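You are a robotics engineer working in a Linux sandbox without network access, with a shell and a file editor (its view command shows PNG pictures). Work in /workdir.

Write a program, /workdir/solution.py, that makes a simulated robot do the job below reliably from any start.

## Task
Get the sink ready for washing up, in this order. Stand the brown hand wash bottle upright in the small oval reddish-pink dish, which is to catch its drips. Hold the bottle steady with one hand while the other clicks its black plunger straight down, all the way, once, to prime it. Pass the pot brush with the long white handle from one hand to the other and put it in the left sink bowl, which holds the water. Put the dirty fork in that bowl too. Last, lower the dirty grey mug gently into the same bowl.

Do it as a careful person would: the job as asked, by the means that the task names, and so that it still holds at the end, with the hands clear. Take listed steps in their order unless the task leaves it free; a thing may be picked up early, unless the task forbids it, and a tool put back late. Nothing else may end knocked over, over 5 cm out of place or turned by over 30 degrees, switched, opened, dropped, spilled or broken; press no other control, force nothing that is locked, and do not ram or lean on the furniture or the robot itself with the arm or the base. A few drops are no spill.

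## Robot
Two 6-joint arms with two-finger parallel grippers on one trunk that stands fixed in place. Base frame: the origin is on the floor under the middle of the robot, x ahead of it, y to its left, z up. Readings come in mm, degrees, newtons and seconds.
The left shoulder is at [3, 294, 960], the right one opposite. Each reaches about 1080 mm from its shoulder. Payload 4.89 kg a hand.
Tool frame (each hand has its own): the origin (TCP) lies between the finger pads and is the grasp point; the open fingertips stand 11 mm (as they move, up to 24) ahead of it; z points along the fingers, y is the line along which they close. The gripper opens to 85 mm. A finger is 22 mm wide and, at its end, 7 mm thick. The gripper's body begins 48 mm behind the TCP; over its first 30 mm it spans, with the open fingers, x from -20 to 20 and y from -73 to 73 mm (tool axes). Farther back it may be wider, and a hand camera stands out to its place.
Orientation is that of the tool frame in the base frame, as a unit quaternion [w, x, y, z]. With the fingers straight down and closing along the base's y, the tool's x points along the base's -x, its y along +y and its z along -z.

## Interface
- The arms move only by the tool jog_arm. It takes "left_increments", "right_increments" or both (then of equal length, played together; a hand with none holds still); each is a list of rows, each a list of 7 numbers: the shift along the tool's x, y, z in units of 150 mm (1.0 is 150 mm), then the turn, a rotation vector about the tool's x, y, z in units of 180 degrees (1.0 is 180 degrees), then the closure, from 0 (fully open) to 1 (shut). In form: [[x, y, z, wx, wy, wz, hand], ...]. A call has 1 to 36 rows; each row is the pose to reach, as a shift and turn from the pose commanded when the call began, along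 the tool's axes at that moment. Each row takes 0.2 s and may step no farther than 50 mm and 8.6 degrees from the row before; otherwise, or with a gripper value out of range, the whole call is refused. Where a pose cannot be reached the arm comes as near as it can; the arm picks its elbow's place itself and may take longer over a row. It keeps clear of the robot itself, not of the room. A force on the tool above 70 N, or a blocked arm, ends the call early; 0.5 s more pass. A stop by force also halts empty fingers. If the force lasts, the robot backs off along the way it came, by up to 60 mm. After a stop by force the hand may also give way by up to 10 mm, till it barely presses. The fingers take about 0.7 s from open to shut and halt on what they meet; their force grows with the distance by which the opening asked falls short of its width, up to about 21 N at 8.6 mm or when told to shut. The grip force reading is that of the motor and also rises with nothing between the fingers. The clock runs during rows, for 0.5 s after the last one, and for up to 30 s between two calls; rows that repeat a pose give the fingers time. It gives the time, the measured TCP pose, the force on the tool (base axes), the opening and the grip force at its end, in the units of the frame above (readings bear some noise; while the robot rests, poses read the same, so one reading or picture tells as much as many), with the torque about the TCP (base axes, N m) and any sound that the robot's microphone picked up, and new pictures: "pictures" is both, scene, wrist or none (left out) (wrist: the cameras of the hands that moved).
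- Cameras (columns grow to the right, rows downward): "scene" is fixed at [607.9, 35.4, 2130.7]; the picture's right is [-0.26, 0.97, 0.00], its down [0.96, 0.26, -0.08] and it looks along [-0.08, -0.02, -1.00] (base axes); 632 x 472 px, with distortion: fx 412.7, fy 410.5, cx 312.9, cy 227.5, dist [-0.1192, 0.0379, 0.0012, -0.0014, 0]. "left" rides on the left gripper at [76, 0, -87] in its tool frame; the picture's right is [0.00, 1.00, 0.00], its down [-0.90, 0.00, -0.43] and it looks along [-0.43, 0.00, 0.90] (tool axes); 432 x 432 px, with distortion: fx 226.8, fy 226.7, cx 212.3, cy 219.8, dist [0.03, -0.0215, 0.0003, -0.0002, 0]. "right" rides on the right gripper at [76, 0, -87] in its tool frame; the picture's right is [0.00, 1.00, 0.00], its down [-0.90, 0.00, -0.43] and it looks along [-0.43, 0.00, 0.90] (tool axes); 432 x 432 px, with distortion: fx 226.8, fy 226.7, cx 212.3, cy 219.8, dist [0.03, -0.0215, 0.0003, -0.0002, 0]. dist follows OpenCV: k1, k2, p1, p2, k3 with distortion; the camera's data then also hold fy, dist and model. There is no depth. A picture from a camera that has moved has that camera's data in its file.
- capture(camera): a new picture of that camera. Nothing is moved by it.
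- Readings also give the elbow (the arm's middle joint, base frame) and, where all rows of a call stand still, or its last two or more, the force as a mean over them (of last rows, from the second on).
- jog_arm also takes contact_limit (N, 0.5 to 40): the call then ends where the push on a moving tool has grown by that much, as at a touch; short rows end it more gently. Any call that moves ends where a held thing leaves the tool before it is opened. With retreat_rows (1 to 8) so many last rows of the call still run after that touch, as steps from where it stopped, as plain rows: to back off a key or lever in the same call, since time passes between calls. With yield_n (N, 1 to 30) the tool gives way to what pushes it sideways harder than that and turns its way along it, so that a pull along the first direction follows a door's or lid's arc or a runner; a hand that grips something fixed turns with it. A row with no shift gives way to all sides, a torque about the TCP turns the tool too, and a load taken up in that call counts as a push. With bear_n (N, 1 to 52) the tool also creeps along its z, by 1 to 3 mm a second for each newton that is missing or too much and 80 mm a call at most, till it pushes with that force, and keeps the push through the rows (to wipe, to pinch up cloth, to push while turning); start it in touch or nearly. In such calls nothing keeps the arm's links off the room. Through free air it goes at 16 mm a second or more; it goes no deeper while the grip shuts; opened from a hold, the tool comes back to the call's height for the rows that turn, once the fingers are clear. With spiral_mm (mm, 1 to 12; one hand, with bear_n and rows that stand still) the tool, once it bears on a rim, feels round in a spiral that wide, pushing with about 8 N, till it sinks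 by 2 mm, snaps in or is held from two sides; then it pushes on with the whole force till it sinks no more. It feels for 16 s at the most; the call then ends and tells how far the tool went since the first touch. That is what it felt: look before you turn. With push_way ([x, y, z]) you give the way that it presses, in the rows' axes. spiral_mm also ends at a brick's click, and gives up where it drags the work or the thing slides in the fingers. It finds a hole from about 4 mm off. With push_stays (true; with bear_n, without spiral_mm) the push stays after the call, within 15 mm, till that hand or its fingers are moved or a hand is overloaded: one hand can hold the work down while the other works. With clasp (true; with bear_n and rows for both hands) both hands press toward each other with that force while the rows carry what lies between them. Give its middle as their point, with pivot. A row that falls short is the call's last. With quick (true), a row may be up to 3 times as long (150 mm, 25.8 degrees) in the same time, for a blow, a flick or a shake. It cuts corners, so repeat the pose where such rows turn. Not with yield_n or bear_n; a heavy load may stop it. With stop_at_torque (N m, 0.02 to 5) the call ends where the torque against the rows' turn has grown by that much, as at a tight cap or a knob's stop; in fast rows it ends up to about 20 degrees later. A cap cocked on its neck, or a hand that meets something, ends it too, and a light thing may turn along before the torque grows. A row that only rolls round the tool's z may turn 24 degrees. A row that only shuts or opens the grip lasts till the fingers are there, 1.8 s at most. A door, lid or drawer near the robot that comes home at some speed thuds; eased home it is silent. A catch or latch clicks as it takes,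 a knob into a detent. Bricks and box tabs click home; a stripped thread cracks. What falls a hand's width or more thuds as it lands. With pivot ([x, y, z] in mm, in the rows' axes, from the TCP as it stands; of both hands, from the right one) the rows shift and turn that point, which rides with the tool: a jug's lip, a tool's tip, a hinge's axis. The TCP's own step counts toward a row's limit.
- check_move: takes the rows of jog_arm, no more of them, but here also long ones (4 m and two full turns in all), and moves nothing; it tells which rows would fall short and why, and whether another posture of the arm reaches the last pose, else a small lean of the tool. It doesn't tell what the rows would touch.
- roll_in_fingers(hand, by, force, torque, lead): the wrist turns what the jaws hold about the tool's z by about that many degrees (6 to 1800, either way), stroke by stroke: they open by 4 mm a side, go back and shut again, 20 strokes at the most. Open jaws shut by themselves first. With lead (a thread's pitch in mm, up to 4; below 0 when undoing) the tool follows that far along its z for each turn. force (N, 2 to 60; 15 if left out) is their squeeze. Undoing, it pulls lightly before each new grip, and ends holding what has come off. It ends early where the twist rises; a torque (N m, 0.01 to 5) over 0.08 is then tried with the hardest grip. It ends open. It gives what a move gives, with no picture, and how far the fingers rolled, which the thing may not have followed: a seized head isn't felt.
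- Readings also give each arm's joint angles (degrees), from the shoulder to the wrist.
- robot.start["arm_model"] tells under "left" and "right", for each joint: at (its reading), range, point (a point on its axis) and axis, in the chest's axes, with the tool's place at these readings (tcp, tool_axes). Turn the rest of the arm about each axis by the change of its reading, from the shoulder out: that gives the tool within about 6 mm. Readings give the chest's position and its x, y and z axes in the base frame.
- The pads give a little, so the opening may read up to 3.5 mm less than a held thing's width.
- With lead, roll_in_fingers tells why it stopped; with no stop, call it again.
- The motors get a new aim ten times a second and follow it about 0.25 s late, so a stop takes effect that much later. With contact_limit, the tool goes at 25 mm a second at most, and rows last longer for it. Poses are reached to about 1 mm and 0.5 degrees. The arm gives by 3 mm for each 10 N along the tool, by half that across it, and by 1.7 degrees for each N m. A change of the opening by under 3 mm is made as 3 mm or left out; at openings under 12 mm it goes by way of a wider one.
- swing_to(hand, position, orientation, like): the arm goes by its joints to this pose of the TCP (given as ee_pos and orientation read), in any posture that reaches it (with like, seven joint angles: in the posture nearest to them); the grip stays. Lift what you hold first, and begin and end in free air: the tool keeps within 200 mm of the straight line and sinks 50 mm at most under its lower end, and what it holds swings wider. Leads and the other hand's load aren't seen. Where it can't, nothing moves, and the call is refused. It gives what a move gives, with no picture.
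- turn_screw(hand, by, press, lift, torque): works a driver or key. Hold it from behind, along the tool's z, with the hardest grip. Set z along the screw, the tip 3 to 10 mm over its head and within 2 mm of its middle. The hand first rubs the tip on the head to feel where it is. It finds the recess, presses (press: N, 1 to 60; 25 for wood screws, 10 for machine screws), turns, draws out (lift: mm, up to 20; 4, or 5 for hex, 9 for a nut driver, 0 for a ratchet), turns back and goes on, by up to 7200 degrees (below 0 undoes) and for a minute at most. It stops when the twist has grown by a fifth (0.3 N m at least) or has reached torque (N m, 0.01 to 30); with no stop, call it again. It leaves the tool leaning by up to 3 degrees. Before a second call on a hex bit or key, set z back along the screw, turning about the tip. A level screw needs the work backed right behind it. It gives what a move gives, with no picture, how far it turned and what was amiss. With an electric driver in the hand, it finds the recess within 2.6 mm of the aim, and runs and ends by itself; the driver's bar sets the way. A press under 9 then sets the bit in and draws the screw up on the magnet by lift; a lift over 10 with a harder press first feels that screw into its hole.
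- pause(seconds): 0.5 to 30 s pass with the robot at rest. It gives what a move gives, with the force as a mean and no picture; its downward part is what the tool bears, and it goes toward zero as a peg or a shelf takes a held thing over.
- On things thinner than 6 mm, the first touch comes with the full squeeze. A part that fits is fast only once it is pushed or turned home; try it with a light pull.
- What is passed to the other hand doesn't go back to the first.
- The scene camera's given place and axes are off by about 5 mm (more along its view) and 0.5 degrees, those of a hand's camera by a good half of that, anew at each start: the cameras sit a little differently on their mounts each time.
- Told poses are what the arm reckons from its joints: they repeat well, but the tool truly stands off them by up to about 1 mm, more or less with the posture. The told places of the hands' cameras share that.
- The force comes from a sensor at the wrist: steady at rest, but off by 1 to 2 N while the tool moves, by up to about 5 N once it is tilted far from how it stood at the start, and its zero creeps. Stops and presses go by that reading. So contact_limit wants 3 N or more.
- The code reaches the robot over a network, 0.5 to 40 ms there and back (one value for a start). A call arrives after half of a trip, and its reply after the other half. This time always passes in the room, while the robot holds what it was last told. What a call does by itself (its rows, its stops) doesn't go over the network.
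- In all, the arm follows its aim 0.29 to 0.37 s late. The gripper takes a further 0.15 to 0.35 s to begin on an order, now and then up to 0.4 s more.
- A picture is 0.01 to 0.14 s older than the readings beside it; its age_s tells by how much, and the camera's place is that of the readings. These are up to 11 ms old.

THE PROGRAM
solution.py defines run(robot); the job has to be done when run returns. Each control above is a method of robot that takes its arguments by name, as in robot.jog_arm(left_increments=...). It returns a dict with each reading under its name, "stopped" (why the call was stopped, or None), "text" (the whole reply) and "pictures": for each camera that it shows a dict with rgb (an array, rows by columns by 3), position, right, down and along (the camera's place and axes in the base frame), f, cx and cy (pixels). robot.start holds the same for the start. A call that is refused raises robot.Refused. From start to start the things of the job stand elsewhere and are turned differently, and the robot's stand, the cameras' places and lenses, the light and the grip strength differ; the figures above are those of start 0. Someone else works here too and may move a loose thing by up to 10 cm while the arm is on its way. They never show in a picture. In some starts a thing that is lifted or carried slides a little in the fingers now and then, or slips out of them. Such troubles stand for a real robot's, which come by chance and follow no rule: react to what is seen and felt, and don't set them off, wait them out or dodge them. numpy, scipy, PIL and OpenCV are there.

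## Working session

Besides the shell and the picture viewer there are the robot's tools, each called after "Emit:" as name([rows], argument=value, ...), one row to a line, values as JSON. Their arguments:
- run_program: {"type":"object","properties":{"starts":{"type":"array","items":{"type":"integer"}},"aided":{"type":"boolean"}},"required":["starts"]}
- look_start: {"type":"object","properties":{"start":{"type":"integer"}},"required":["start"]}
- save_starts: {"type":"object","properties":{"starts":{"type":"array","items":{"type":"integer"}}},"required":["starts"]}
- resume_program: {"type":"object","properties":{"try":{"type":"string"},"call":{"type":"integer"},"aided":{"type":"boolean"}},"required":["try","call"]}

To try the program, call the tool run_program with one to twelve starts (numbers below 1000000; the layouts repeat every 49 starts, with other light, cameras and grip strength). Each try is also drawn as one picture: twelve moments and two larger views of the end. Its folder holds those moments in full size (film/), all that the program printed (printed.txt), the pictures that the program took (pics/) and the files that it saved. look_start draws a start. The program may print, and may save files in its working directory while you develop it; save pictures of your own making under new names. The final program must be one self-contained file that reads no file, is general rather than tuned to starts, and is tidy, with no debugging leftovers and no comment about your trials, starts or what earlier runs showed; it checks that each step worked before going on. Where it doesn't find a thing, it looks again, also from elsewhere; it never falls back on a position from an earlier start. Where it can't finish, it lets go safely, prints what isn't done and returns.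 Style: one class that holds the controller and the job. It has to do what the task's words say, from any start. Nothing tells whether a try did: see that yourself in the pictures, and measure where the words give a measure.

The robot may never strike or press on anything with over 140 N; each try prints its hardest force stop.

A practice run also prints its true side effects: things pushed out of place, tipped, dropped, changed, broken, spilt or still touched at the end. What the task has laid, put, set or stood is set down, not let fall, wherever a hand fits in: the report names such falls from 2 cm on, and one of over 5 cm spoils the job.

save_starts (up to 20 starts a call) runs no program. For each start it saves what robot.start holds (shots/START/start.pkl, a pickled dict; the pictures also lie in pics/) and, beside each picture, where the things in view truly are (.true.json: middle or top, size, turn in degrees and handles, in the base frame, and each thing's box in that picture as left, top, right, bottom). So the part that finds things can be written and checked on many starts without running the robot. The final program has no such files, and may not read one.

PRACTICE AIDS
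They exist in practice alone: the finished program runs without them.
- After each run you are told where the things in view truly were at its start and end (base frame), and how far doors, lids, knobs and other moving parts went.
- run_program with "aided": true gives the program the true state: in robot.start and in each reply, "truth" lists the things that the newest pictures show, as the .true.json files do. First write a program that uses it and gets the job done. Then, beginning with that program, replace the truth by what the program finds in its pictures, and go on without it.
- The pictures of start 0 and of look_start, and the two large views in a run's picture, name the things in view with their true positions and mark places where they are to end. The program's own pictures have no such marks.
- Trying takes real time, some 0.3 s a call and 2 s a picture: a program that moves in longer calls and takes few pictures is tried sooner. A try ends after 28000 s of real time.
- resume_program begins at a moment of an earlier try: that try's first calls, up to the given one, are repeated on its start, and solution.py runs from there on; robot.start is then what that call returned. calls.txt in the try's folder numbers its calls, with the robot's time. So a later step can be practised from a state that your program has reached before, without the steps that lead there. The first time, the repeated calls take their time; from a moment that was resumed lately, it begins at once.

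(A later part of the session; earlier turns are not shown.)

Emit:
run_program(starts=[0,2,3,4,5,6], aided=true)

```text
start 0: the program ran to its end; ended at 273 s after 112 calls; force stops 0; side effects: none; picture: runs/009_start0/film.png
truly, at the start (base frame, mm): hand wash bottle middle [883.0, 87.0, 1007.0], turned 45.0 degrees; trinket dish middle [349.0, 94.0, 919.0], turned -107.0 degrees; black hand wash pump middle [885.0, 85.0, 1122.0], slid to -0.0 (shut 0.0, open 12.0); pot brush middle [639.0, -572.0, 770.0], turned 12.0 degrees; left sink bowl top [638.0, -95.0, 751.0], turned -90.0 degrees; dirty fork middle [368.0, -297.0, 921.0], turned -84.0 degrees; dirty mug middle [369.0, 418.0, 957.0], turned 45.0 degrees
truly, at the end (base frame, mm): hand wash bottle middle [348.0, 93.0, 1007.0], turned 74.0 degrees; trinket dish middle [349.0, 94.0, 919.0], turned -106.0 degrees; black hand wash pump middle [351.0, 93.0, 1122.0], slid to -0.0 (shut 0.0, open 12.0); pot brush middle [696.0, -133.0, 804.0], turned -25.0 degrees; left sink bowl top [638.0, -95.0, 751.0], turned -90.0 degrees; dirty mug middle [602.0, -187.0, 798.0], turned -162.0 degrees; big plastic cup middle [376.0, -928.0, 1052.0], turned -45.0 degrees; big plastic cup middle [376.0, -928.0, 1032.0], turned -113.0 degrees; big plastic cup middle [376.0, -928.0, 1012.0], turned -90.0 degrees; cleaning vinegar jug middle [522.0, -941.0, 1067.0], turned -89.0 degrees; pull-down spray head middle [680.0, -453.0, 1108.0], slid to -0.0 (shut 0.0, open 60.0)
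truly, parts that move: black hand wash pump slides from 0 (shut) to 12 (open) mm: -0 at the start, -0 to 9.4 on the way, -0 at the end; pull-down spray head slides from 0 (shut) to 60 (open) mm: -0 at the start, -0 to -0 on the way, -0 at the end; grey hand soap pump slides from 0 (shut) to 12 (open) mm: -0 at the start, -0 to -0 on the way, -0 at the end; tap spout turns from 0 (shut) to -75 (open) degrees: 0 at the start, 0 to 0 on the way, 0 at the end; tap lever turns from 0 (shut) to 40 (open) degrees: 0 at the start, 0 to 0 on the way, 0 at the end; tap heat collar turns from 0 (shut) to 60 (open) degrees: 0 at the start, 0 to 0 on the way, 0 at the end; soap dispenser pump slides from 0 (shut) to 14 (open) mm: -0 at the start, -0 to -0 on the way, -0 at the end
-18.7 -34.2 134.1  99.9  90.  131.3] onward 5.8 6.4s
#94 t228.7 L play<set_fingers<grasp<fetch n2  p[ 401.5  431.6 1168. ] F[-0.1  0.1  0.1] M[-0.02, 0.0, 0.01] w32.1 g0.0  
#95 t233.6 L play<travel<travel<grasp n21  p[ 337.4  372.7 1086.7] F[0.5 0.3 0.2] M[-0.04, 0.07, -0.01] w32.1 g0.0  
#97 t236.9 L play<line<feel<feel n13 {'contact_limit': 6} p[ 336.8  372.7 1040. ] F[0.2 0.  0.4] M[-0.01, 0.03, 0.0] w32.1 g0.2  
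#99 t239.8 L play<line<feel<feel n11 {'contact_limit': 6} p[ 337.3  372.9 1002. ] F[ 0.2 -0.4  0.6] M[0.06, 0.03, 0.01] w32.1 g0.1  
#100 t241.5 L play<set_fingers<shut_on<grasp n2  p[ 336.8  372.8 1002.4] F[1.7 0.3 0.4] M[0.11, -0.16, -0.05] w6.0 g20.2  
#101 t243.0 L play<line<fetch<put_in_bowl n4  p[ 336.9  372.7 1016.2] F[ 0.   0.7 -3.1] M[-0.21, 0.07, -0.03] w6.0 g20.4  
#102 t244.9 L play<line<back_off<fetch n6  p[ 337.3  372.3 1065.9] F[ 0.3 -0.2 -3. ] M[-0.08, 0.12, -0.02] w6.0 g20.2  
   berth mug left K[-22. -88. 750.] yaw -160 tilt 0 cost 5.9 armgap 39 q[ 35.  54.  54. 108.  90. -19.]
   held before mug expected [355.3 403.5 973.2] yaw 45 tilt 1 true [354.1 402.  970. ] yaw 43 tilt 0 tilt 2 [970.0, 1069.0]
#104 t251.6 L play<travel<travel<carry n21  p[ 518.6   27.4 1157.5] F[ 0.3  0.1 -2.3] M[0.03, 0.16, 0.0] w6.0 g20.6  
#105 t256.4 L play<travel<travel<carry n21  p[ 645.7 -161.3  886.4] F[ 0.2  0.1 -2.6] M[0.03, -0.07, 0.01] w6.0 g20.2  
   held after mug expected [ 615.7 -182.   793.8] yaw -160 tilt 0 true [ 618.1 -181.1  790. ] yaw -162 tilt 0 tilt 2 [790.0, 890.0]
#107 t257.7 L play<line<set_down<put_in_bowl n3  p[ 646.2 -162.8  877.2] F[ 0.2 -0.2 -2.1] M[0.07, -0.05, -0.01] w6.0 g19.9  
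#108 t261.1 L play<line<feel<feel n17 {'contact_limit': 4.0} p[ 646.8 -162.4  845.2] F[ 0.6  0.1 -0.2] M[0.0, 0.06, -0.01] w6.0 g19.9 stopped in row 14 (left hand): the force on the tool changed by as much as was asked; the commanded pose now lies on the row's line, as far along as the tool got 
   held release mug expected [ 615.9 -183.3  753. ] yaw -160 tilt 0 true [ 618.  -182.8  752. ] yaw -161 tilt 0 tilt 0 [752.0, 848.0]
#110 t262.6 L play<set_fingers<release<release n2  p[ 646.9 -162.3  845.1] F[0.7 0.2 0.4] M[-0.03, 0.1, -0.02] w32.1 g0.1  
#111 t265.1 L play<line<back_off<release n9  p[ 646.8 -162.1  930.2] F[-0.1 -0.1  0.1] M[0.02, -0.02, -0.03] w32.1 g0.1  
Done: lower the mug into the left bowl
#112 t272.6 L play<travel<travel<park n33  p[ 330.1  639.1 1280.3] F[0.4 0.  0.6] M[0.0, 0.07, 0.01] w32.1 g0.0  
calls 112 real 562 cpu 32

start 2: the program ran to its end; ended at 289 s after 120 calls; force stops 0; side effects: none; picture: runs/009_start2/film.png
truly, at the start (base frame, mm): hand wash bottle middle [831.0, 50.0, 1007.0], turned 129.0 degrees; trinket dish middle [293.0, 152.0, 919.0], turned 88.0 degrees; black hand wash pump middle [833.0, 51.0, 1122.0], slid to -0.0 (shut 0.0, open 12.0); pot brush middle [589.0, -622.0, 770.0], turned 12.0 degrees; left sink bowl top [588.0, -145.0, 751.0], turned -90.0 degrees; dirty fork middle [286.0, -364.0, 921.0], turned -76.0 degrees; dirty mug middle [329.0, 512.0, 957.0], turned 80.0 degrees
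truly, at the end (base frame, mm): hand wash bottle middle [293.0, 151.0, 1007.0], turned 111.0 degrees; trinket dish middle [293.0, 152.0, 919.0], turned 88.0 degrees; black hand wash pump middle [296.0, 152.0, 1122.0], slid to -0.0 (shut 0.0, open 12.0); pot brush middle [625.0, -246.0, 804.0], turned 24.0 degrees; left sink bowl top [588.0, -145.0, 751.0], turned -90.0 degrees; dirty mug middle [516.0, -69.0, 797.0], turned -125.0 degrees; vinegar jug cap middle [476.0, -969.0, 1219.0], turned -89.0 degrees; pull-down spray head middle [630.0, -503.0, 1108.0], slid to -0.0 (shut 0.0, open 60.0); big plastic cup middle [326.0, -978.0, 1052.0], turned -45.0 degrees; big plastic cup middle [326.0, -978.0, 1032.0], turned -113.0 degrees; cleaning vinegar jug middle [472.0, -991.0, 1067.0], turned -89.0 degrees; big plastic cup middle [326.0, -978.0, 1012.0], turned -90.0 degrees
truly, parts that move: black hand wash pump slides from 0 (shut) to 12 (open) mm: -0 at the start, -0 to 9.6 on the way, -0 at the end; pull-down spray head slides from 0 (shut) to 60 (open) mm: -0 at the start, -0 to -0 on the way, -0 at the end; grey hand soap pump slides from 0 (shut) to 12 (open) mm: -0 at the start, -0 to -0 on the way, -0 at the end; tap spout turns from 0 (shut) to -75 (open) degrees: 0 at the start, 0 to 0 on the way, 0 at the end; utensil drawer slides from 0 (shut) to 400 (open) mm: 0 at the start, 0 to 0 on the way, 0 at the end; soap dispenser pump slides from 0 (shut) to 14 (open) mm: -0 at the start, -0 to -0 on the way, -0 at the end; tap lever turns from 0 (shut) to 40 (open) degrees: 0 at the start, 0 to 0 on the way, 0 at the end; tap heat collar turns from 0 (shut) to 60 (open) degrees: 0 at the start, 0 to 0 on the way, 0 at the end
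l<travel<grasp n7  p[ 285.4  518.9 1082.4] F[0.8 0.3 0.6] M[0.0, 0.1, -0.03] w31.9 g0.1  
#104 t250.7 L play<line<feel<feel n13 {'contact_limit': 6} p[ 287.9  503.1 1038. ] F[0.8 0.6 0.6] M[-0.04, 0.11, -0.03] w31.9 g0.1  
#106 t253.7 L play<line<feel<feel n11 {'contact_limit': 6} p[ 288.9  490.3 1002.3] F[0.8 0.8 0.6] M[-0.07, 0.11, -0.05] w31.9 g0.1  
#107 t255.4 L play<set_fingers<shut_on<grasp n2  p[ 289.   490.3 1002.4] F[0.9 0.4 1. ] M[0.04, 0.02, -0.04] w7.6 g34.7  
#108 t256.9 L play<line<fetch<put_in_bowl n4  p[ 289.   490.  1015.9] F[ 0.7  0.4 -3.3] M[-0.09, 0.19, -0.07] w7.6 g34.4  
#109 t258.8 L play<line<back_off<fetch n6  p[ 286.7  507.3 1062.9] F[ 0.7  0.5 -2.9] M[-0.08, 0.2, -0.06] w7.6 g34.4  
   berth mug left K[-66.  88. 750.] yaw -120 tilt 0 cost 6.3 armgap 36 q[ 40.  42.  77. 111. 108. -64.]
   held before mug expected [322.9 510.  970.3] yaw 80 tilt 0 true [322.1 505.6 969. ] yaw 75 tilt 0 tilt 0 [969.0, 1066.0]
#111 t265.9 L play<travel<travel<carry n20  p[ 343.    95.6 1145.1] F[-0.5  1.  -2.8] M[-0.02, -0.05, 0.07] w7.6 g34.5  
#112 t270.6 L play<travel<travel<carry n20  p[560.2 -66.8 888.3] F[ 0.8 -0.1 -3.1] M[0.03, 0.02, 0.06] w7.6 g34.4  
   held after mug expected [525.2 -57.3 795.7] yaw -120 tilt 0 true [527.9 -53.4 795. ] yaw -125 tilt 0 tilt 1 [795.0, 891.0]
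#114 t272.2 L play<line<set_down<put_in_bowl n4  p[557.7 -66.  877.5] F[ 0.3 -0.5 -2.4] M[0.07, -0.08, 0.04] w7.6 g34.6  
#115 t275.7 L play<line<feel<feel n17 {'contact_limit': 4.0} p[557.8 -66.7 843.6] F[ 0.6 -0.7 -0.7] M[0.12, 0.06, 0.06] w7.6 g35.2 stopped in row 15 (left hand): the force on the tool changed by as much as was asked; the commanded pose now lies on the row's line, as far along as the tool got 
   held release mug expected [522.  -56.6 751.4] yaw -120 tilt 0 true [525.2 -52.6 751. ] yaw -126 tilt 0 tilt 0 [751.0, 847.0]
#117 t277.4 L play<set_fingers<release<release n2  p[557.8 -66.7 843.6] F[ 0.7 -0.4 -0.4] M[0.09, 0.09, 0.06] w31.9 g0.1  
#118 t280.0 L play<line<back_off<release n9  p[549.1 -94.2 923.8] F[ 0.2 -0.4 -0.8] M[0.1, 0.02, 0.0] w31.9 g0.1  
Done: lower the mug into the left bowl
#119 t284.8 L play<travel<travel<park n19  p[ 655.9  167.8 1433. ] F[ 2.2 -0.4 -0.3] M[0.08, 0.17, -0.05] w31.9 g0.1  
#120 t289.1 L play<travel<travel<park n18  p[ 326.7  638.4 1278.9] F[0.6 0.  0.1] M[0.02, 0.09, 0.01] w31.9 g0.0  
   off by 3.8 mm 0.5 deg q [-62.3 -19.5  85.5  66.3  89.8 -62.1] want [-61.8 -18.7  84.7  66.   90.  -61.8]
calls 120 real 578 cpu 31

start 3: the program ran to its end; ended at 270 s after 113 calls; force stops 0; side effects: none; picture: runs/009_start3/film.png
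truly, at the start (base frame, mm): hand wash bottle middle [893.0, 37.0, 1007.0], turned -49.0 degrees; trinket dish middle [401.0, 319.0, 919.0], turned 18.0 degrees; black hand wash pump middle [891.0, 35.0, 1122.0], slid to -0.0 (shut 0.0, open 12.0); pot brush middle [639.0, -622.0, 770.0], turned 12.0 degrees; left sink bowl top [638.0, -145.0, 751.0], turned -90.0 degrees; dirty fork middle [350.0, -400.0, 921.0], turned -90.0 degrees; dirty mug middle [431.0, 572.0, 957.0], turned 92.0 degrees
truly, at the end (base frame, mm): hand wash bottle middle [401.0, 319.0, 1007.0], turned 11.0 degrees; trinket dish middle [401.0, 319.0, 919.0], turned 18.0 degrees; black hand wash pump middle [401.0, 317.0, 1122.0], slid to -0.0 (shut 0.0, open 12.0); pot brush middle [669.0, -252.0, 804.0], turned 32.0 degrees; dirty mug middle [566.0, -71.0, 797.0], turned -125.0 degrees; pull-down spray head middle [680.0, -503.0, 1108.0], slid to -0.0 (shut 0.0, open 60.0); big plastic cup middle [376.0, -978.0, 1052.0], turned -45.0 degrees; big plastic cup middle [376.0, -978.0, 1032.0], turned -113.0 degrees; big plastic cup middle [376.0, -978.0, 1012.0], turned -90.0 degrees
truly, parts that move: black hand wash pump slides from 0 (shut) to 12 (open) mm: -0 at the start, -0 to 9.5 on the way, -0 at the end; pull-down spray head slides from 0 (shut) to 60 (open) mm: -0 at the start, -0 to -0 on the way, -0 at the end; utensil drawer slides from 0 (shut) to 400 (open) mm: 0 at the start, 0 to 0 on the way, 0 at the end; grey hand soap pump slides from 0 (shut) to 12 (open) mm: -0 at the start, -0 to -0 on the way, -0 at the end; tap spout turns from 0 (shut) to -75 (open) degrees: 0 at the start, 0 to 0 on the way, 0 at the end; soap dispenser pump slides from 0 (shut) to 14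 (open) mm: -0 at the start, -0 to -0 on the way, -0 at the end; tap lever turns from 0 (shut) to 40 (open) degrees: 0 at the start, 0 to 0 on the way, 0 at the end; tap heat collar turns from 0 (shut) to 60 (open) degrees: 0 at the start, 0 to 0 on the way, 0 at the end
ch n2  p[ 431.6  607.1 1167.6] F[-0.7 -1.4 -0.4] M[0.18, -0.11, 0.03] w31.6 g0.1  
#96 t227.8 L play<travel<travel<grasp n6  p[ 394.   580.6 1082. ] F[-0.7 -1.7 -0.6] M[0.19, -0.11, 0.04] w31.6 g0.1  
#98 t231.1 L play<line<feel<feel n13 {'contact_limit': 6} p[ 394.1  564.9 1037.6] F[-0.8 -1.5 -0.4] M[0.16, -0.12, 0.08] w31.6 g0.0  
#100 t234.0 L play<line<feel<feel n11 {'contact_limit': 6} p[ 394.7  552.1 1002. ] F[-0.6 -1.7 -0.2] M[0.24, -0.07, 0.04] w31.6 g0.1  
#101 t235.6 L play<set_fingers<shut_on<grasp n2  p[ 394.6  552.2 1002.2] F[-0.4 -0.8 -0.5] M[0.13, -0.17, 0.09] w7.8 g30.8  
#102 t237.1 L play<line<fetch<put_in_bowl n4  p[ 394.3  551.7 1015.8] F[-0.8 -2.  -4.3] M[0.2, -0.03, 0.01] w7.8 g30.8  
#103 t238.9 L play<line<back_off<fetch n6  p[ 393.8  568.5 1063.3] F[-0.7 -1.6 -4. ] M[0.15, -0.03, 0.03] w7.8 g30.7  
   berth mug left K[-66.  88. 750.] yaw -120 tilt 0 cost 6.2 armgap 33 q[ 38.  45.  73. 115. 109. -81.]
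   held before mug expected [430.3 569.3 970.9] yaw 92 tilt 0 true [429. 566. 970.] yaw 87 tilt 0 tilt 1 [970.0, 1066.0]
#105 t248.0 L play<travel<travel<carry n28  p[ 511.7   47.7 1171.2] F[-1.7 -2.1 -3.9] M[0.31, -0.1, -0.02] w7.8 g31.0  
#106 t254.1 L play<travel<travel<carry n27  p[601.8 -77.8 890.5] F[ 0.1  0.9 -2. ] M[-0.21, -0.06, -0.01] w7.8 g31.1  
   off by 4.3 mm 0.4 deg q [ 38.4  42.   70.9 109.9 109.2 -80.8] want [ 38.2  42.4  70.6 109.7 109.3 -80.9]
   held after mug expected [570.5 -59.2 798.1] yaw -120 tilt 0 true [573.9 -56.4 797. ] yaw -125 tilt 0 tilt 1 [797.0, 893.0]
#108 t255.6 L play<line<set_down<put_in_bowl n4  p[603.4 -75.6 876.9] F[-0.1  1.1 -1.1] M[-0.26, -0.06, -0.01] w7.8 g30.7  
#109 t259.0 L play<line<feel<feel n17 {'contact_limit': 4.0} p[603.8 -76.2 843.4] F[0.2 1.3 0.3] M[-0.23, 0.05, -0.01] w7.8 g31.1 stopped in row 15 (left hand): the force on the tool changed by as much as was asked; the commanded pose now lies on the row's line, as far along as the tool got 
   held release mug expected [571.8 -57.2 751.3] yaw -120 tilt 0 true [575.9 -55.4 751. ] yaw -125 tilt 0 tilt 0 [751.0, 847.0]
#111 t260.5 L play<set_fingers<release<release n2  p[603.8 -76.3 843.8] F[0.3 1.3 0.8] M[-0.21, 0.11, 0.0] w31.9 g0.1  
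#112 t263.0 L play<line<back_off<release n9  p[ 589.8 -101.2  923.6] F[0.3 1.7 0.6] M[-0.3, 0.08, -0.02] w31.9 g0.1  
Done: lower the mug into the left bowl
#113 t269.5 L play<travel<travel<park n28  p[ 330.4  640.4 1280.1] F[-0.5 -0.7 -0.4] M[0.08, -0.08, 0.01] w31.9 g0.1  
calls 113 real 581 cpu 28

start 4: the program ran to its end; ended at 275 s after 114 calls; force stops 0; side effects: none; picture: runs/009_start4/film.png
truly, at the start (base frame, mm): hand wash bottle middle [865.0, 98.0, 1007.0], turned -71.0 degrees; trinket dish middle [375.0, 423.0, 919.0], turned -124.0 degrees; black hand wash pump middle [863.0, 97.0, 1122.0], slid to -0.0 (shut 0.0, open 12.0); pot brush middle [639.0, -572.0, 770.0], turned 12.0 degrees; left sink bowl top [638.0, -95.0, 751.0], turned -90.0 degrees; dirty fork middle [354.0, -380.0, 921.0], turned -87.0 degrees; dirty mug middle [362.0, 588.0, 957.0], turned 172.0 degrees
truly, at the end (base frame, mm): hand wash bottle middle [375.0, 423.0, 1007.0], turned -64.0 degrees; trinket dish middle [375.0, 423.0, 919.0], turned -124.0 degrees; black hand wash pump middle [373.0, 422.0, 1122.0], slid to -0.0 (shut 0.0, open 12.0); pot brush middle [531.0, -55.0, 804.0], turned 72.0 degrees; left sink bowl top [638.0, -95.0, 751.0], turned -90.0 degrees; dirty mug middle [589.0, -182.0, 798.0], turned 0.0 degrees; big plastic cup middle [376.0, -928.0, 1052.0], turned -45.0 degrees; big plastic cup middle [376.0, -928.0, 1032.0], turned -113.0 degrees; big plastic cup middle [376.0, -928.0, 1012.0], turned -90.0 degrees; cleaning vinegar jug middle [522.0, -941.0, 1067.0], turned -89.0 degrees; pull-down spray head middle [680.0, -453.0, 1108.0], slid to -0.0 (shut 0.0, open 60.0)
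truly, parts that move: black hand wash pump slides from 0 (shut) to 12 (open) mm: -0 at the start, -0 to 9.7 on the way, -0 at the end; pull-down spray head slides from 0 (shut) to 60 (open) mm: -0 at the start, -0 to -0 on the way, -0 at the end; utensil drawer slides from 0 (shut) to 400 (open) mm: 0 at the start, 0 to 0 on the way, 0 at the end; grey hand soap pump slides from 0 (shut) to 12 (open) mm: -0 at the start, -0 to -0 on the way, -0 at the end; tap spout turns from 0 (shut) to -75 (open) degrees: 0 at the start, 0 to 0 on the way, 0 at the end; tap lever turns from 0 (shut) to 40 (open) degrees: 0 at the start, 0 to 0 on the way, 0 at the end; tap heat collar turns from 0 (shut) to 60 (open) degrees: 0 at the start, 0 to 0 on the way, 0 at the end; soap dispenser pump slides from 0 (shut) to 14 (open) mm: -0 at the start, -0 to -0 on the way, -0 at the end
  p[ 415.3  598.5 1087.4] F[ 0.2 -0.2 -0.2] M[0.02, 0.03, 0.01] w31.5 g0.0  
#99 t236.7 L play<line<feel<feel n13 {'contact_limit': 6} p[ 415.6  599.2 1040.8] F[-0.1 -0.5  0.2] M[0.07, -0.03, 0.01] w31.5 g0.0  
#101 t239.6 L play<line<feel<feel n11 {'contact_limit': 6} p[ 415.1  599.6 1001.9] F[-0.2 -0.3 -0.1] M[0.02, -0.05, 0.01] w31.5 g0.0  
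#102 t241.3 L play<set_fingers<shut_on<grasp n2  p[ 414.8  599.4 1002.4] F[-1.  -1.1  2. ] M[-0.14, 0.24, 0.04] w6.1 g43.5  
#103 t242.8 L play<line<fetch<put_in_bowl n4  p[ 414.6  599.3 1016.3] F[ 0.2 -0.2 -3. ] M[0.06, -0.08, -0.02] w6.1 g43.5  
#104 t244.6 L play<line<back_off<fetch n6  p[ 414.8  599.1 1065.9] F[-0.4 -0.5 -3.5] M[0.11, -0.18, -0.01] w6.1 g43.6  
   berth mug left K[-66. -88. 750.] yaw 0 tilt 0 cost 5.5 armgap 79 q[ 43.  48.  66. 114.  90. -17.]
   held before mug expected [381.4 585.6 973.2] yaw 172 tilt 0 true [382.8 585.4 970. ] yaw 172 tilt 0 tilt 2 [970.0, 1070.0]
#106 t252.7 L play<travel<travel<carry n28  p[ 550.8  305.3 1348. ] F[ 0.  -0.2 -2.8] M[-0.05, 0.08, 0.0] w6.1 g43.1  
#107 t258.9 L play<travel<travel<carry n28  p[ 536.2 -201.2  885.8] F[ 0.3 -0.4 -2.5] M[-0.01, 0.11, 0.02] w6.1 g43.4  
   off by 4.4 mm 0.4 deg q [ 42.7  45.5  63.7 108.8  90.1 -17.4] want [ 42.6  45.7  63.2 108.7  90.3 -17.2]
   held after mug expected [ 567.5 -182.6  793.2] yaw -0 tilt 0 true [ 566.  -181.7  791. ] yaw -1 tilt 0 tilt 2 [791.0, 889.0]
#109 t260.3 L play<line<set_down<put_in_bowl n3  p[ 540.1 -201.5  877.4] F[-0.3 -0.5 -2.2] M[0.0, 0.04, 0.01] w6.1 g43.6  
#110 t263.8 L play<line<feel<feel n17 {'contact_limit': 4.0} p[ 540.5 -201.8  843.2] F[-0.3 -0.2  1.1] M[0.02, -0.07, 0.03] w6.1 g43.7 stopped in row 15 (left hand): the force on the tool changed by as much as was asked; the commanded pose now lies on the row's line, as far along as the tool got 
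   held release mug expected [ 573.1 -183.2  751.1] yaw 0 tilt 1 true [ 571. -182.  750.] yaw 0 tilt 0 tilt 1 [750.0, 847.0]
#112 t265.6 L play<set_fingers<release<release n2  p[ 540.6 -201.8  843.2] F[-0.1 -0.2  0.4] M[0.01, -0.02, 0.02] w31.9 g0.0  
#113 t268.0 L play<line<back_off<release n9  p[ 539.9 -202.3  927.9] F[-0.1 -0.2 -0.5] M[0.02, -0.02, 0.0] w31.9 g0.1  
Done: lower the mug into the left bowl
#114 t274.5 L play<travel<travel<park n28  p[ 330.2  638.7 1282.7] F[ 0.5 -0.3 -0.2] M[0.05, 0.06, 0.01] w31.9 g0.0  
   off by 3.0 mm 0.3 deg q [-61.7 -18.8  84.4  65.7  90.  -61.9] want [-61.8 -18.7  84.7  66.   90.  -61.8]
calls 114 real 630 cpu 29

start 5: the program ran to its end; ended at 274 s after 113 calls; force stops 0; side effects: none; picture: runs/009_start5/film.png
truly, at the start (base frame, mm): hand wash bottle middle [831.0, 141.0, 1007.0], turned 86.0 degrees; trinket dish middle [346.0, 378.0, 919.0], turned -31.0 degrees; black hand wash pump middle [834.0, 141.0, 1122.0], slid to -0.0 (shut 0.0, open 12.0); pot brush middle [589.0, -522.0, 770.0], turned 12.0 degrees; left sink bowl top [588.0, -45.0, 751.0], turned -90.0 degrees; dirty fork middle [317.0, -509.0, 921.0], turned 94.0 degrees; dirty mug middle [363.0, 523.0, 957.0], turned 88.0 degrees; tap spout middle [746.0, -298.0, 1314.0], turned to 0.0 degrees (shut 0.0, open -75.0); pull-down spray head middle [630.0, -403.0, 1108.0], slid to -0.0 (shut 0.0, open 60.0)
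truly, at the end (base frame, mm): hand wash bottle middle [346.0, 378.0, 1007.0], turned 142.0 degrees; trinket dish middle [346.0, 378.0, 919.0], turned -31.0 degrees; black hand wash pump middle [347.0, 380.0, 1122.0], slid to -0.0 (shut 0.0, open 12.0); pot brush middle [488.0, -19.0, 804.0], turned 83.0 degrees; left sink bowl top [588.0, -45.0, 751.0], turned -90.0 degrees; dirty mug middle [683.0, -134.0, 799.0], turned 64.0 degrees; vinegar jug cap middle [476.0, -869.0, 1219.0], turned -89.0 degrees; big plastic cup middle [326.0, -878.0, 1052.0], turned -45.0 degrees; big plastic cup middle [326.0, -878.0, 1032.0], turned -113.0 degrees; cleaning vinegar jug middle [472.0, -891.0, 1067.0], turned -89.0 degrees; big plastic cup middle [326.0, -878.0, 1012.0], turned -90.0 degrees; pull-down spray head middle [630.0, -403.0, 1108.0], slid to -0.0 (shut 0.0, open 60.0)
truly, parts that move: black hand wash pump slides from 0 (shut) to 12 (open) mm: -0 at the start, -0 to 9.7 on the way, -0 at the end; tap spout turns from 0 (shut) to -75 (open) degrees: 0 at the start, 0 to 0 on the way, 0 at the end; pull-down spray head slides from 0 (shut) to 60 (open) mm: -0 at the start, -0 to -0 on the way, -0 at the end; grey hand soap pump slides from 0 (shut) to 12 (open) mm: -0 at the start, -0 to -0 on the way, -0 at the end; tap heat collar turns from 0 (shut) to 60 (open) degrees: 0 at the start, 0 to 0 on the way, 0 at the end; soap dispenser pump slides from 0 (shut) to 14 (open) mm: -0 at the start, -0 to -0 on the way, -0 at the end
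[ 389.3  550.  1167.2] F[0.2 1.3 0.2] M[-0.19, 0.03, 0.03] w31.6 g0.1  
#96 t234.0 L play<travel<travel<grasp n6  p[ 330.9  524.3 1087. ] F[0.2 1.  0.5] M[-0.15, 0.04, 0.0] w31.6 g0.1  
#98 t237.3 L play<line<feel<feel n13 {'contact_limit': 6} p[ 330.9  523.7 1040.8] F[-0.2  0.1  0.7] M[-0.02, -0.03, 0.02] w31.6 g0.1  
#100 t240.2 L play<line<feel<feel n11 {'contact_limit': 6} p[ 331.   523.9 1001.7] F[0.  0.3 0.5] M[-0.05, 0.01, 0.02] w31.6 g0.0  
#101 t241.9 L play<set_fingers<shut_on<grasp n2  p[ 331.3  523.9 1002. ] F[0.6 0.6 1.5] M[-0.16, -0.26, 0.06] w6.0 g42.1  
#102 t243.4 L play<line<fetch<put_in_bowl n4  p[ 330.7  523.4 1015.7] F[ 0.1  0.4 -3. ] M[-0.04, 0.11, 0.0] w6.0 g42.1  
#103 t245.4 L play<line<back_off<fetch n6  p[ 330.5  523.6 1065.6] F[ 0.5  0.5 -3.5] M[-0.06, 0.17, 0.0] w6.0 g42.2  
   berth mug left K[  88. -110.  750.] yaw 60 tilt 0 cost 6.5 armgap 79 q[ 33.  51.  61. 112.  90.  63.]
   held before mug expected [360.8 504.1 973.3] yaw 88 tilt 1 true [360.7 505.  971. ] yaw 89 tilt 0 tilt 2 [971.0, 1070.0]
#105 t253.0 L play<travel<travel<carry n26  p[ 599.3  238.  1328.9] F[ 0.1  1.1 -2.5] M[-0.2, 0.12, 0.0] w6.0 g41.8  
#106 t258.8 L play<travel<travel<carry n25  p[ 655.5 -124.7  888.5] F[-0.3  0.4 -2.3] M[0.0, 0.03, 0.02] w6.0 g42.1  
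   off by 3.4 mm 0.4 deg q [ 32.8  48.5  58.  106.9  89.8  63. ] want [ 32.7  48.7  58.  107.1  90.   63.2]
   held after mug expected [ 673.1 -157.3  796.6] yaw 60 tilt 0 true [ 673.8 -156.6  796. ] yaw 61 tilt 0 tilt 1 [796.0, 893.0]
#108 t260.5 L play<line<set_down<put_in_bowl n4  p[ 657.6 -122.7  877.3] F[-0.4  0.  -2. ] M[0.04, 0.02, 0.01] w6.0 g41.9  
#109 t263.6 L play<line<feel<feel n17 {'contact_limit': 4.0} p[ 658.  -123.4  847.3] F[-0.2  1.  -0.4] M[-0.13, 0.0, 0.01] w6.0 g41.9 stopped in row 13 (left hand): the force on the tool changed by as much as was asked; the commanded pose now lies on the row's line, as far along as the tool got 
   held release mug expected [ 676.  -155.4  755.2] yaw 60 tilt 0 true [ 676.8 -154.6  755. ] yaw 61 tilt 0 tilt 1 [755.0, 852.0]
#111 t265.2 L play<set_fingers<release<release n2  p[ 658.  -123.3  847.4] F[-0.2  0.6  0.2] M[-0.08, -0.02, 0.01] w31.9 g0.1  
#112 t267.7 L play<line<back_off<release n9  p[ 658.3 -122.4  932.1] F[-0.6  0.2 -0.2] M[-0.05, -0.09, -0.01] w31.9 g0.0  
Done: lower the mug into the left bowl
#113 t273.8 L play<travel<travel<park n26  p[ 332.6  641.2 1280.2] F[ 0.3 -0.1 -0.3] M[0.02, 0.03, 0.0] w31.9 g0.0  
calls 113 real 589 cpu 31

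start 6: the program ran to its end; ended at 285 s after 114 calls; force stops 0; side effects: none; picture: runs/009_start6/film.png
truly, at the start (base frame, mm): hand wash bottle middle [819.0, 98.0, 1007.0], turned -61.0 degrees; trinket dish middle [303.0, 279.0, 919.0], turned 80.0 degrees; black hand wash pump middle [817.0, 97.0, 1122.0], slid to -0.0 (shut 0.0, open 12.0); pot brush middle [589.0, -572.0, 770.0], turned 12.0 degrees; left sink bowl top [588.0, -95.0, 751.0], turned -90.0 degrees; dirty fork middle [277.0, -141.0, 921.0], turned 93.0 degrees; dirty mug middle [326.0, 567.0, 957.0], turned -135.0 degrees
truly, at the end (base frame, mm): hand wash bottle middle [304.0, 279.0, 1007.0], turned -48.0 degrees; trinket dish middle [303.0, 279.0, 919.0], turned 80.0 degrees; black hand wash pump middle [302.0, 277.0, 1122.0], slid to -0.0 (shut 0.0, open 12.0); pot brush middle [615.0, -193.0, 804.0], turned 22.0 degrees; left sink bowl top [588.0, -95.0, 751.0], turned -90.0 degrees; dirty mug middle [533.0, 7.0, 798.0], turned 46.0 degrees; big plastic cup middle [326.0, -928.0, 1052.0], turned -45.0 degrees; big plastic cup middle [326.0, -928.0, 1032.0], turned -113.0 degrees; cleaning vinegar jug middle [472.0, -941.0, 1067.0], turned -89.0 degrees; pull-down spray head middle [630.0, -453.0, 1108.0], slid to -0.0 (shut 0.0, open 60.0); big plastic cup middle [326.0, -928.0, 1012.0], turned -90.0 degrees
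truly, parts that move: black hand wash pump slides from 0 (shut) to 12 (open) mm: -0 at the start, -0 to 9.7 on the way, -0 at the end; pull-down spray head slides from 0 (shut) to 60 (open) mm: -0 at the start, -0 to -0 on the way, -0 at the end; utensil drawer slides from 0 (shut) to 400 (open) mm: 0 at the start, 0 to 0 on the way, 0 at the end; grey hand soap pump slides from 0 (shut) to 12 (open) mm: -0 at the start, -0 to -0 on the way, -0 at the end; tap spout turns from 0 (shut) to -75 (open) degrees: 0 at the start, 0 to 0 on the way, 0 at the end; tap lever turns from 0 (shut) to 40 (open) degrees: 0 at the start, 0 to 0 on the way, 0 at the end; tap heat collar turns from 0 (shut) to 60 (open) degrees: 0 at the start, 0 to 0 on the way, 0 at the end; soap dispenser pump slides from 0 (shut) to 14 (open) mm: -0 at the start, -0 to -0 on the way, -0 at the end
rs<grasp<fetch n2  p[ 366.2  627.3 1167.9] F[0.  0.7 0.6] M[-0.12, 0.0, 0.02] w32.0 g0.1  
#97 t243.0 L play<travel<travel<grasp n10  p[ 367.5  617.5 1081.8] F[0.  0.1 1.7] M[0.01, 0.02, 0.01] w32.0 g0.1  
#99 t246.3 L play<line<feel<feel n13 {'contact_limit': 6} p[ 371.5  602.7 1038.2] F[-0.1  0.2  1.2] M[-0.03, 0.0, 0.0] w32.0 g0.0  
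#101 t249.2 L play<line<feel<feel n11 {'contact_limit': 6} p[ 375.4  589.6 1001.9] F[0.  0.1 1.1] M[-0.02, 0.02, 0.0] w32.0 g0.0  
#102 t250.9 L play<set_fingers<shut_on<grasp n2  p[ 375.5  589.6 1001.7] F[ 0.8 -0.9  2. ] M[0.06, 0.01, 0.02] w7.5 g28.7  
#103 t252.4 L play<line<fetch<put_in_bowl n4  p[ 375.6  589.3 1015.4] F[ 0.1 -0.3 -2. ] M[0.05, -0.08, -0.02] w7.5 g28.7  
#104 t254.3 L play<line<back_off<fetch n6  p[ 371.6  606.1 1061.9] F[-0.1  0.3 -1.8] M[0.0, -0.12, -0.03] w7.5 g28.9  
   berth mug left K[-66.  88. 750.] yaw 40 tilt 0 cost 6.8 armgap 41 q[ 38.  34.  89. 108. 103. -40.]
   held before mug expected [335.8 597.  970.1] yaw -135 tilt 0 true [339.  594.8 970. ] yaw -129 tilt 0 tilt 0 [970.0, 1066.0]
#106 t262.7 L play<travel<travel<carry n26  p[ 492.1   66.5 1153.8] F[-0.3  0.7 -1.8] M[-0.11, -0.15, 0.01] w7.5 g28.7  
#107 t268.8 L play<travel<travel<carry n26  p[483.6 -12.9 887.1] F[-1.4 -0.7 -3.8] M[0.04, -0.07, -0.03] w7.5 g28.8  
   held after mug expected [520.   -6.8 795.3] yaw 40 tilt 0 true [516.8  -3.7 795. ] yaw 46 tilt 0 tilt 0 [795.0, 891.0]
#109 t270.3 L play<line<set_down<put_in_bowl n4  p[485.3 -12.9 876.9] F[-0.7  0.  -3. ] M[-0.04, -0.02, 0.02] w7.5 g28.1  
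#110 t273.8 L play<line<feel<feel n17 {'contact_limit': 4.0} p[485.1 -13.1 843. ] F[-0.7 -0.7 -0.5] M[0.09, -0.08, 0.01] w7.5 g29.0 stopped in row 15 (left hand): the force on the tool changed by as much as was asked; the commanded pose now lies on the row's line, as far along as the tool got 
   held release mug expected [522.2  -7.5 751.4] yaw 40 tilt 0 true [518.8  -4.7 751. ] yaw 46 tilt 0 tilt 0 [751.0, 847.0]
#112 t275.5 L play<set_fingers<release<release n2  p[485.1 -13.1 843. ] F[-0.9 -0.7 -0.5] M[0.1, -0.12, 0.0] w32.0 g0.0  
#113 t278.0 L play<line<back_off<release n9  p[489.5 -41.9 922.5] F[-1.1 -0.2 -1.2] M[0.05, -0.12, -0.02] w32.0 g0.0  
Done: lower the mug into the left bowl
#114 t285.4 L play<travel<travel<park n32  p[ 328.8  637.7 1282.8] F[ 0.1 -0.3  0.1] M[0.01, 0.01, 0.05] w32.0 g0.2  
   off by 3.8 mm 0.4 deg q [-61.8 -19.1  84.6  65.8  90.1 -61.7] want [-61.8 -18.7  84.7  66.   90.  -61.8]
calls 114 real 668 cpu 35
```

```bash
cd /workdir && grep -v "^#.*travel" runs/009_start0/printed.txt | cut -c1-260 | sed -n 1,100p; grep -h -E "\*\*\*|!!!|not in view|FAILED" runs/009_start*/printed.txt | cut -c1-220
```

```text
   grip bottle right gaps 86 23 19 z[ 74.6  57.2 -34.2] x[-27.1 -20.8 -94. ] q[ 19.2  50.1  63.5 182.6  72.9  -6.4] onward 2.1 0.2s
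#7 t18.7 R play<set_fingers<grasp<fetch n2  p[ 767.3   22.5 1200.7] F[-1.9  1.1 -0.1] M[-0.15, -0.24, -0.18] w43.5 g0.0  
#10 t24.3 R play<line<feel<feel n13 {'contact_limit': 6} p[ 848.8   60.7 1100.4] F[-3.1  3.3 -0.8] M[-0.16, -0.28, -0.62] w43.5 g0.0  
#12 t27.2 R play<line<feel<feel n11 {'contact_limit': 6} p[ 877.6   82.3 1085.9] F[-2.3  4.2 -1.4] M[-0.16, -0.28, -0.65] w43.5 g0.0  
#13 t28.9 R play<set_fingers<shut_on<grasp n2  p[ 877.5   82.1 1086. ] F[-2.   4.2 -1.2] M[-0.16, -0.25, -0.64] w26.5 g20.9  
#14 t30.4 R play<line<fetch<stand_bottle n4  p[ 877.2   82.  1100.2] F[-2.5  3.1 -3.1] M[-0.17, -0.22, -0.57] w26.5 g20.9  
#15 t32.3 R play<line<back_off<fetch n6  p[ 839.7   53.7 1117.7] F[-2.2  3.3 -3.3] M[-0.17, -0.22, -0.55] w26.5 g20.9  
   berth bottle right K[-289.  189.  914.] yaw 0 tilt 0 cost 2.1 armgap 81 q[ 35.   6. 135. 208.  62. -11.]
   held before bottle expected [844.9  58.5 944.7] yaw 45 tilt 0 true [845.  58. 945.] yaw 45 tilt 0 tilt 0 [945.0, 1132.0]
   held after bottle expected [349.7  94.8 957.7] yaw 73 tilt 0 true [350.  95. 958.] yaw 74 tilt 0 tilt 0 [958.0, 1145.0]
#19 t38.6 R play<line<set_down<stand_bottle n3  p[ 346.9   87.5 1121.9] F[-1.2  5.4 -1.4] M[-0.5, -0.05, -0.48] w26.5 g20.6  
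#20 t42.3 R play<line<feel<feel n17 {'contact_limit': 4.0} p[ 346.2   87.4 1086.2] F[-1.6  4.9  0.6] M[-0.43, -0.12, -0.47] w26.5 g21.1 stopped in row 16 (right hand): the force on the tool changed by as much as was asked; the commanded pose now lies on the ro
   held release bottle expected [348.1  94.  913.2] yaw 73 tilt 0 true [348.  94. 914.] yaw 74 tilt 0 tilt 0 [914.0, 1101.0]
#22 t43.8 R play<set_fingers<release<release n2  p[ 346.2   87.4 1086.3] F[-1.6  5.2  1.4] M[-0.52, -0.05, -0.49] w44.8 g0.1  
#23 t46.2 R play<line<back_off<release n9  p[ 313.2   14.4 1115.3] F[-1.6  5.2  0.6] M[-0.41, -0.09, -0.49] w44.8 g0.0  
Done: stand the bottle in the dish
   grip bottle right gaps 55 142 114 z[ 85.6  47.4 -20.8] x[-18.2 -10.1 -97.8] q[ 59.9  18.3 127.4 221.8 120.1   7.1] onward 1.0 0.7s
#27 t52.8 R play<line<feel<feel n13 {'contact_limit': 6} p[ 308.7   71.6 1095. ] F[-2.7  2.8 -1.1] M[-0.08, -0.26, -0.54] w44.8 g0.1  
#29 t55.7 R play<line<feel<feel n11 {'contact_limit': 6} p[ 340.5   88.9 1086.4] F[-2.9  2.8 -1.7] M[-0.03, -0.33, -0.56] w44.8 g0.0  
#30 t57.4 R play<set_fingers<shut_on<grasp n2  p[ 340.5   88.8 1086.3] F[-2.8  3.  -1.6] M[-0.02, -0.32, -0.57] w26.5 g20.7  
#31 t59.3 L play<set_fingers<prime_pump<<genexpr> n2  p[ 329.9  639.9 1279.6] F[-0.1  0.2  0.1] M[-0.02, -0.02, -0.02] w0.0 g16.0  
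#33 t66.1 L play<line<prime_pump<<genexpr> n6  p[ 347.9   92.7 1168.3] F[0.1 0.1 0.5] M[-0.04, 0.02, 0.01] w0.0 g15.3  
#34 t70.0 L play<line<feel<feel n15 {'contact_limit': 30} p[ 348.    92.6 1145.2] F[-1.   1.1  7.6] M[-0.04, 0.04, 0.01] w0.0 g10.5 stopped in row 15 (left hand): the force on the tool changed by as much as was asked; the commanded pose now lies on the row's l
t: 70.0
left_ee_pos: [348.0, 92.6, 1145.2]
left_orientation: [0.003, 0.866, 0.5, 0.002]
left_contact_force: [-1.0, 1.1, 7.6]
left_moment: [-0.04, 0.04, 0.01]
left_width: 0.0
left_grip_force: 10.5
left_joint angles: [30.8, -10.6, 0.0, 99.4, 89.1, 90.1, -89.2]
left_elbow: [-10.8, 453.9, 1377.9]
right_ee_pos: [340.9, 88.7, 1086.2]
right_orientation: [0.609, -0.194, 0.752, 0.161]
right_contact_force: [-2.5, 2.3, -0.6]
right_moment: [-0.07, -0.21, -0.65]
right_width: 26.5
right_grip_force: 20.6
right_joint angles: [59.7, 18.3, 0.0, 127.6, 222.2, 119.8, 7.2]
right_elbow: [120.9, -301.0, 1363.2]
left joints allow a turn about the tool's z of: [80.0, -260.0]
chest position: [-0.3, 0.0, 960.1]
chest axes: [[1.0, 0.0, 0.0001], [0.0, 1.0, 0.0], [-0.0001, 0.0, 1.0]]
stopped in row 15 (left hand): the force on the tool changed by as much as was asked; the commanded pose now lies on the row's line, as far along as the tool got
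{'name': 'black hand wash pump', 'centre': [351.0, 93.0, 1113.0], 'handles': [[349.0, 93.0, 1122.0]], 'moves': 'slides', 'axis': [0.0, 0.0, -1.0], 'now': 9.4, 'shut_open': [0.0, 12.0]}
#36 t72.5 L play<line<prime_pump<<genexpr> n9  p[ 348.1   93.3 1203.2] F[-0.1  0.  -0.4] M[-0.03, -0.02, -0.01] w0.0 g15.2  
   held release bottle expected [348.2  92.7 914. ] yaw 74 tilt 0 true [348.  93. 914.] yaw 74 tilt 0 tilt 0 [914.0, 1101.0]
#39 t78.9 R play<set_fingers<release<release n2  p[ 340.7   88.7 1086.3] F[-2.8  3.2 -1.7] M[-0.04, -0.32, -0.6] w43.5 g0.0  
#40 t81.3 R play<line<back_off<release n9  p[ 268.8   48.  1103.2] F[-2.   2.4 -1.5] M[-0.01, -0.28, -0.46] w43.5 g0.0  
Done: prime the pump
   grip brush right gaps 43 3 11 z[  -0.   -0. -100.] x[97.8 20.8 -0. ] q[-28.3  32.7 107.1 139.8  90.  139.7] onward 11.1 5.2s
#44 t101.6 R play<set_fingers<grasp<fetch n2  p[ 593.6 -604.4  961.7] F[-0.5  0.4 -0.3] M[-0.05, -0.08, -0.03] w39.6 g0.0  
#47 t108.4 R play<line<feel<feel n13 {'contact_limit': 6} p[ 636.8 -578.6  814. ] F[0.  0.  0.3] M[0.0, -0.03, 0.0] w39.6 g0.1  
#49 t111.3 R play<line<feel<feel n11 {'contact_limit': 6} p[ 635.9 -578.8  776.1] F[-0.3 -0.5 -0.2] M[0.08, -0.07, 0.01] w39.6 g0.1  
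#50 t113.0 R play<set_fingers<shut_on<grasp n2  p[ 635.9 -578.8  776.1] F[-0.3 -0.4 -0.1] M[0.05, -0.06, 0.01] w12.7 g20.6  
#51 t114.5 R play<line<fetch<move_brush n4  p[ 636.1 -578.7  789.5] F[-1.1 -0.1 -0.8] M[0.0, -0.17, -0.01] w12.7 g20.5  
#52 t116.4 R play<line<back_off<fetch n6  p[ 635.6 -578.9  839.7] F[ 0.1 -0.7 -1.2] M[0.1, 0.02, -0.02] w12.7 g21.0  
#53 t121.0 L play<set_fingers<pass_brush<move_brush n2  p[ 329.5  640.2 1277.8] F[ 0.1  0.3 -0.1] M[-0.05, 0.02, -0.01] w40.0 g0.1  
   held before brush expected [ 639.9 -578.   827.4] yaw 12 tilt 0 true [ 639.  -574.9  827. ] yaw 10 tilt 0 tilt 11 [803.0, 864.0]
   held after brush expected [448.5 -88.9 997.7] yaw -140 tilt 0 true [449.3 -90.3 998. ] yaw -142 tilt 0 tilt 11 [973.0, 1035.0]
#58 t140.1 L play<line<feel<feel n23 {'contact_limit': 6} p[ 514.   -33.9 1007.7] F[-0.7 -0.1  0.5] M[0.01, -0.06, 0.01] w40.0 g0.0  
#59 t141.6 L play<set_fingers<pass_brush<move_brush n2  p[ 514.4  -34.1 1008. ] F[ 1.9 -0.9  0.9] M[-0.03, -0.05, -0.12] w17.2 g21.3  
#60 t143.3 R play<set_fingers<pass_brush<move_brush n2  p[ 451.6  -86.  1009.8] F[-0.5  0.3  0.1] M[-0.04, -0.08, -0.01] w39.6 g0.1  
#61 t145.8 R play<line<back_off<pass_brush n9  p[ 451.   -86.3 1095.1] F[-0.7  1.5 -0.1] M[-0.21, -0.11, -0.03] w39.6 g0.1  
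   berth brush left K[  7. -47. 802.] yaw -20 tilt 24 cost 8.9 armgap 25 q[ 37.  40.  85. 134.  93.  16.]
   held before brush expected [448.4 -89.1 997.3] yaw -140 tilt 0 true [450.  -92.5 997. ] yaw -138 tilt 0 tilt 14 [970.0, 1036.0]
   held after brush expected [ 644.8 -141.7  845.9] yaw -20 tilt 24 true [ 648.2 -138.7  845. ] yaw -17 tilt 0 tilt 29 [777.0, 924.0]
#66 t157.0 L play<line<set_down<move_brush n3  p[ 576.2 -115.9  881.2] F[-0.2  0.2  0.7] M[-0.01, 0.04, 0.01] w17.2 g21.0  
#67 t161.1 L play<line<feel<feel n17 {'contact_limit': 4.0} p[ 575.6 -116.3  834.3] F[-0.2  0.2  1.2] M[-0.06, -0.04, -0.01] w17.2 g20.5  
   held release brush expected [ 645.3 -142.   790.4] yaw -20 tilt 24 true [ 650.3 -138.8  792. ] yaw -16 tilt 0 tilt 27 [727.0, 869.0]
#69 t162.8 L play<set_fingers<release<release n2  p[ 575.6 -116.2  834.3] F[-0.3  0.3  0.4] M[-0.04, -0.02, -0.01] w40.0 g0.1  
#70 t165.3 L play<line<back_off<release n9  p[ 562.  -110.7  918. ] F[-0.2  0.3  0.1] M[-0.04, -0.02, -0.02] w40.0 g0.0  
Done: pass the brush into the left bowl
   off by 3.2 mm 0.2 deg q [-61.3 -18.5  84.3  65.8  90.1 -61.4] want [-61.8 -18.7  84.7  66.   90.  -61.8]
   grip fork right gaps 96 2 19 z[  -0.    0. -100.] x[ 10.5 -99.5  -0. ] q[  2.  -18.5 136.7 118.2  90.  -94. ] onward 8.4 2.4s
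#74 t178.2 R play<set_fingers<grasp<fetch n2  p[ 416.  -324.9 1114.7] F[0.1 0.2 1.5] M[-0.06, -0.06, 0.02] w35.6 g0.0  
#77 t186.6 R play<line<feel<feel n13 {'contact_limit': 6} p[ 366. -275.  974.] F[ 0.   1.  -0.8] M[-0.13, -0.02, 0.01] w35.6 g0.0  
#79 t189.5 R play<line<feel<feel n11 {'contact_limit': 6} p[ 365.7 -275.2  936. ] F[-1.1 -0.3  0. ] M[0.03, -0.17, 0.0] w35.6 g0.0  
#80 t190.9 R play<set_fingers<shut_on<grasp n2  p[ 365.7 -275.2  935.9] F[-1.2  0.   0.1] M[-0.02, -0.17, -0.02] w9.2 g20.8  
#81 t192.4 R play<line<fetch<put_in_bowl n4  p[ 365.4 -275.1  950. ] F[-0.6 -0.8 -0.4] M[0.12, -0.1, -0.01] w9.2 g20.3  
#82 t194.3 R play<line<back_off<fetch n6  p[ 365.4 -275.2  999.4] F[-1.   0.8 -0.4] M[-0.09, -0.17, -0.02] w9.2 g20.3  
   berth fork right K[-88.  22. 750.] yaw -80 tilt 0 cost 8.4 armgap 49 q[ 24.  34. 105. 139.  90. -75.]
   held before fork expected [ 367.7 -297.   973.5] yaw -84 tilt 0 true [ 367. -297.  973.] yaw -84 tilt 0 tilt 0 [973.0, 996.0]
   route right margin 30 FAILED 2.8s
   held after fork expected [550.3 -73.8 795.2] yaw -80 tilt 0 true [550. -74. 795.] yaw -80 tilt 0 tilt 0 [795.0, 817.0]
#86 t205.1 R play<line<set_down<put_in_bowl n4  p[546.7 -51.5 811. ] F[-0.9  0.  -0.3] M[0.01, -0.14, 0.0] w9.2 g20.5  
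#87 t208.6 R play<line<feel<feel n17 {'contact_limit': 4.0} p[546.  -51.1 776.3] F[-0.1  0.2  1. ] M[0.02, -0.02, 0.01] w9.2 g20.8 stopped in row 15 (right hand): the force on the tool changed by as much as was asked; the commanded pose now lies on the row's l
   held release fork expected [549.9 -72.7 750.4] yaw -80 tilt 0 true [550. -73. 749.] yaw -80 tilt 0 tilt 2 [749.0, 773.0]
#89 t210.3 R play<set_fingers<release<release n2  p[546.  -51.1 776.4] F[-0.2  0.   0.6] M[0.0, -0.04, 0.01] w35.6 g0.1  
#90 t212.8 R play<line<back_off<release n9  p[545.5 -51.3 861. ] F[-1.2  0.1 -1. ] M[-0.01, -0.2, 0.01] w35.6 g0.1  
Done: put the fork into the left bowl
   off by 5.3 mm 0.5 deg q [-61.5 -18.1  84.6  66.4  90.  -61.9] want [-61.8 -18.7  84.7  66.   90.  -61.8]
   grip mug left gaps 74 68 74 z[  -0.    0. -100.] x[ 86.6 -50.   -0. ] q[-18.7 -34.2 134.1  99.9  90.  131.3] onward 5.8 6.4s
#94 t228.7 L play<set_fingers<grasp<fetch n2  p[ 401.5  431.6 1168. ] F[-0.1  0.1  0.1] M[-0.02, 0.0, 0.01] w32.1 g0.0  
#97 t236.9 L play<line<feel<feel n13 {'contact_limit': 6} p[ 336.8  372.7 1040. ] F[0.2 0.  0.4] M[-0.01, 0.03, 0.0] w32.1 g0.2  
#99 t239.8 L play<line<feel<feel n11 {'contact_limit': 6} p[ 337.3  372.9 1002. ] F[ 0.2 -0.4  0.6] M[0.06, 0.03, 0.01] w32.1 g0.1  
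#100 t241.5 L play<set_fingers<shut_on<grasp n2  p[ 336.8  372.8 1002.4] F[1.7 0.3 0.4] M[0.11, -0.16, -0.05] w6.0 g20.2  
#101 t243.0 L play<line<fetch<put_in_bowl n4  p[ 336.9  372.7 1016.2] F[ 0.   0.7 -3.1] M[-0.21, 0.07, -0.03] w6.0 g20.4  
#102 t244.9 L play<line<back_off<fetch n6  p[ 337.3  372.3 1065.9] F[ 0.3 -0.2 -3. ] M[-0.08, 0.12, -0.02] w6.0 g20.2  
   berth mug left K[-22. -88. 750.] yaw -160 tilt 0 cost 5.9 armgap 39 q[ 35.  54.  54. 108.  90. -19.]
   route right margin 30 FAILED 2.8s
   *** fork differs by 67.1 mm 0.0 deg: [ 286. -364.  910.] yaw -76 tilt 0 -> [ 298. -430.  910.] yaw -76 tilt 0 tilt 0
```

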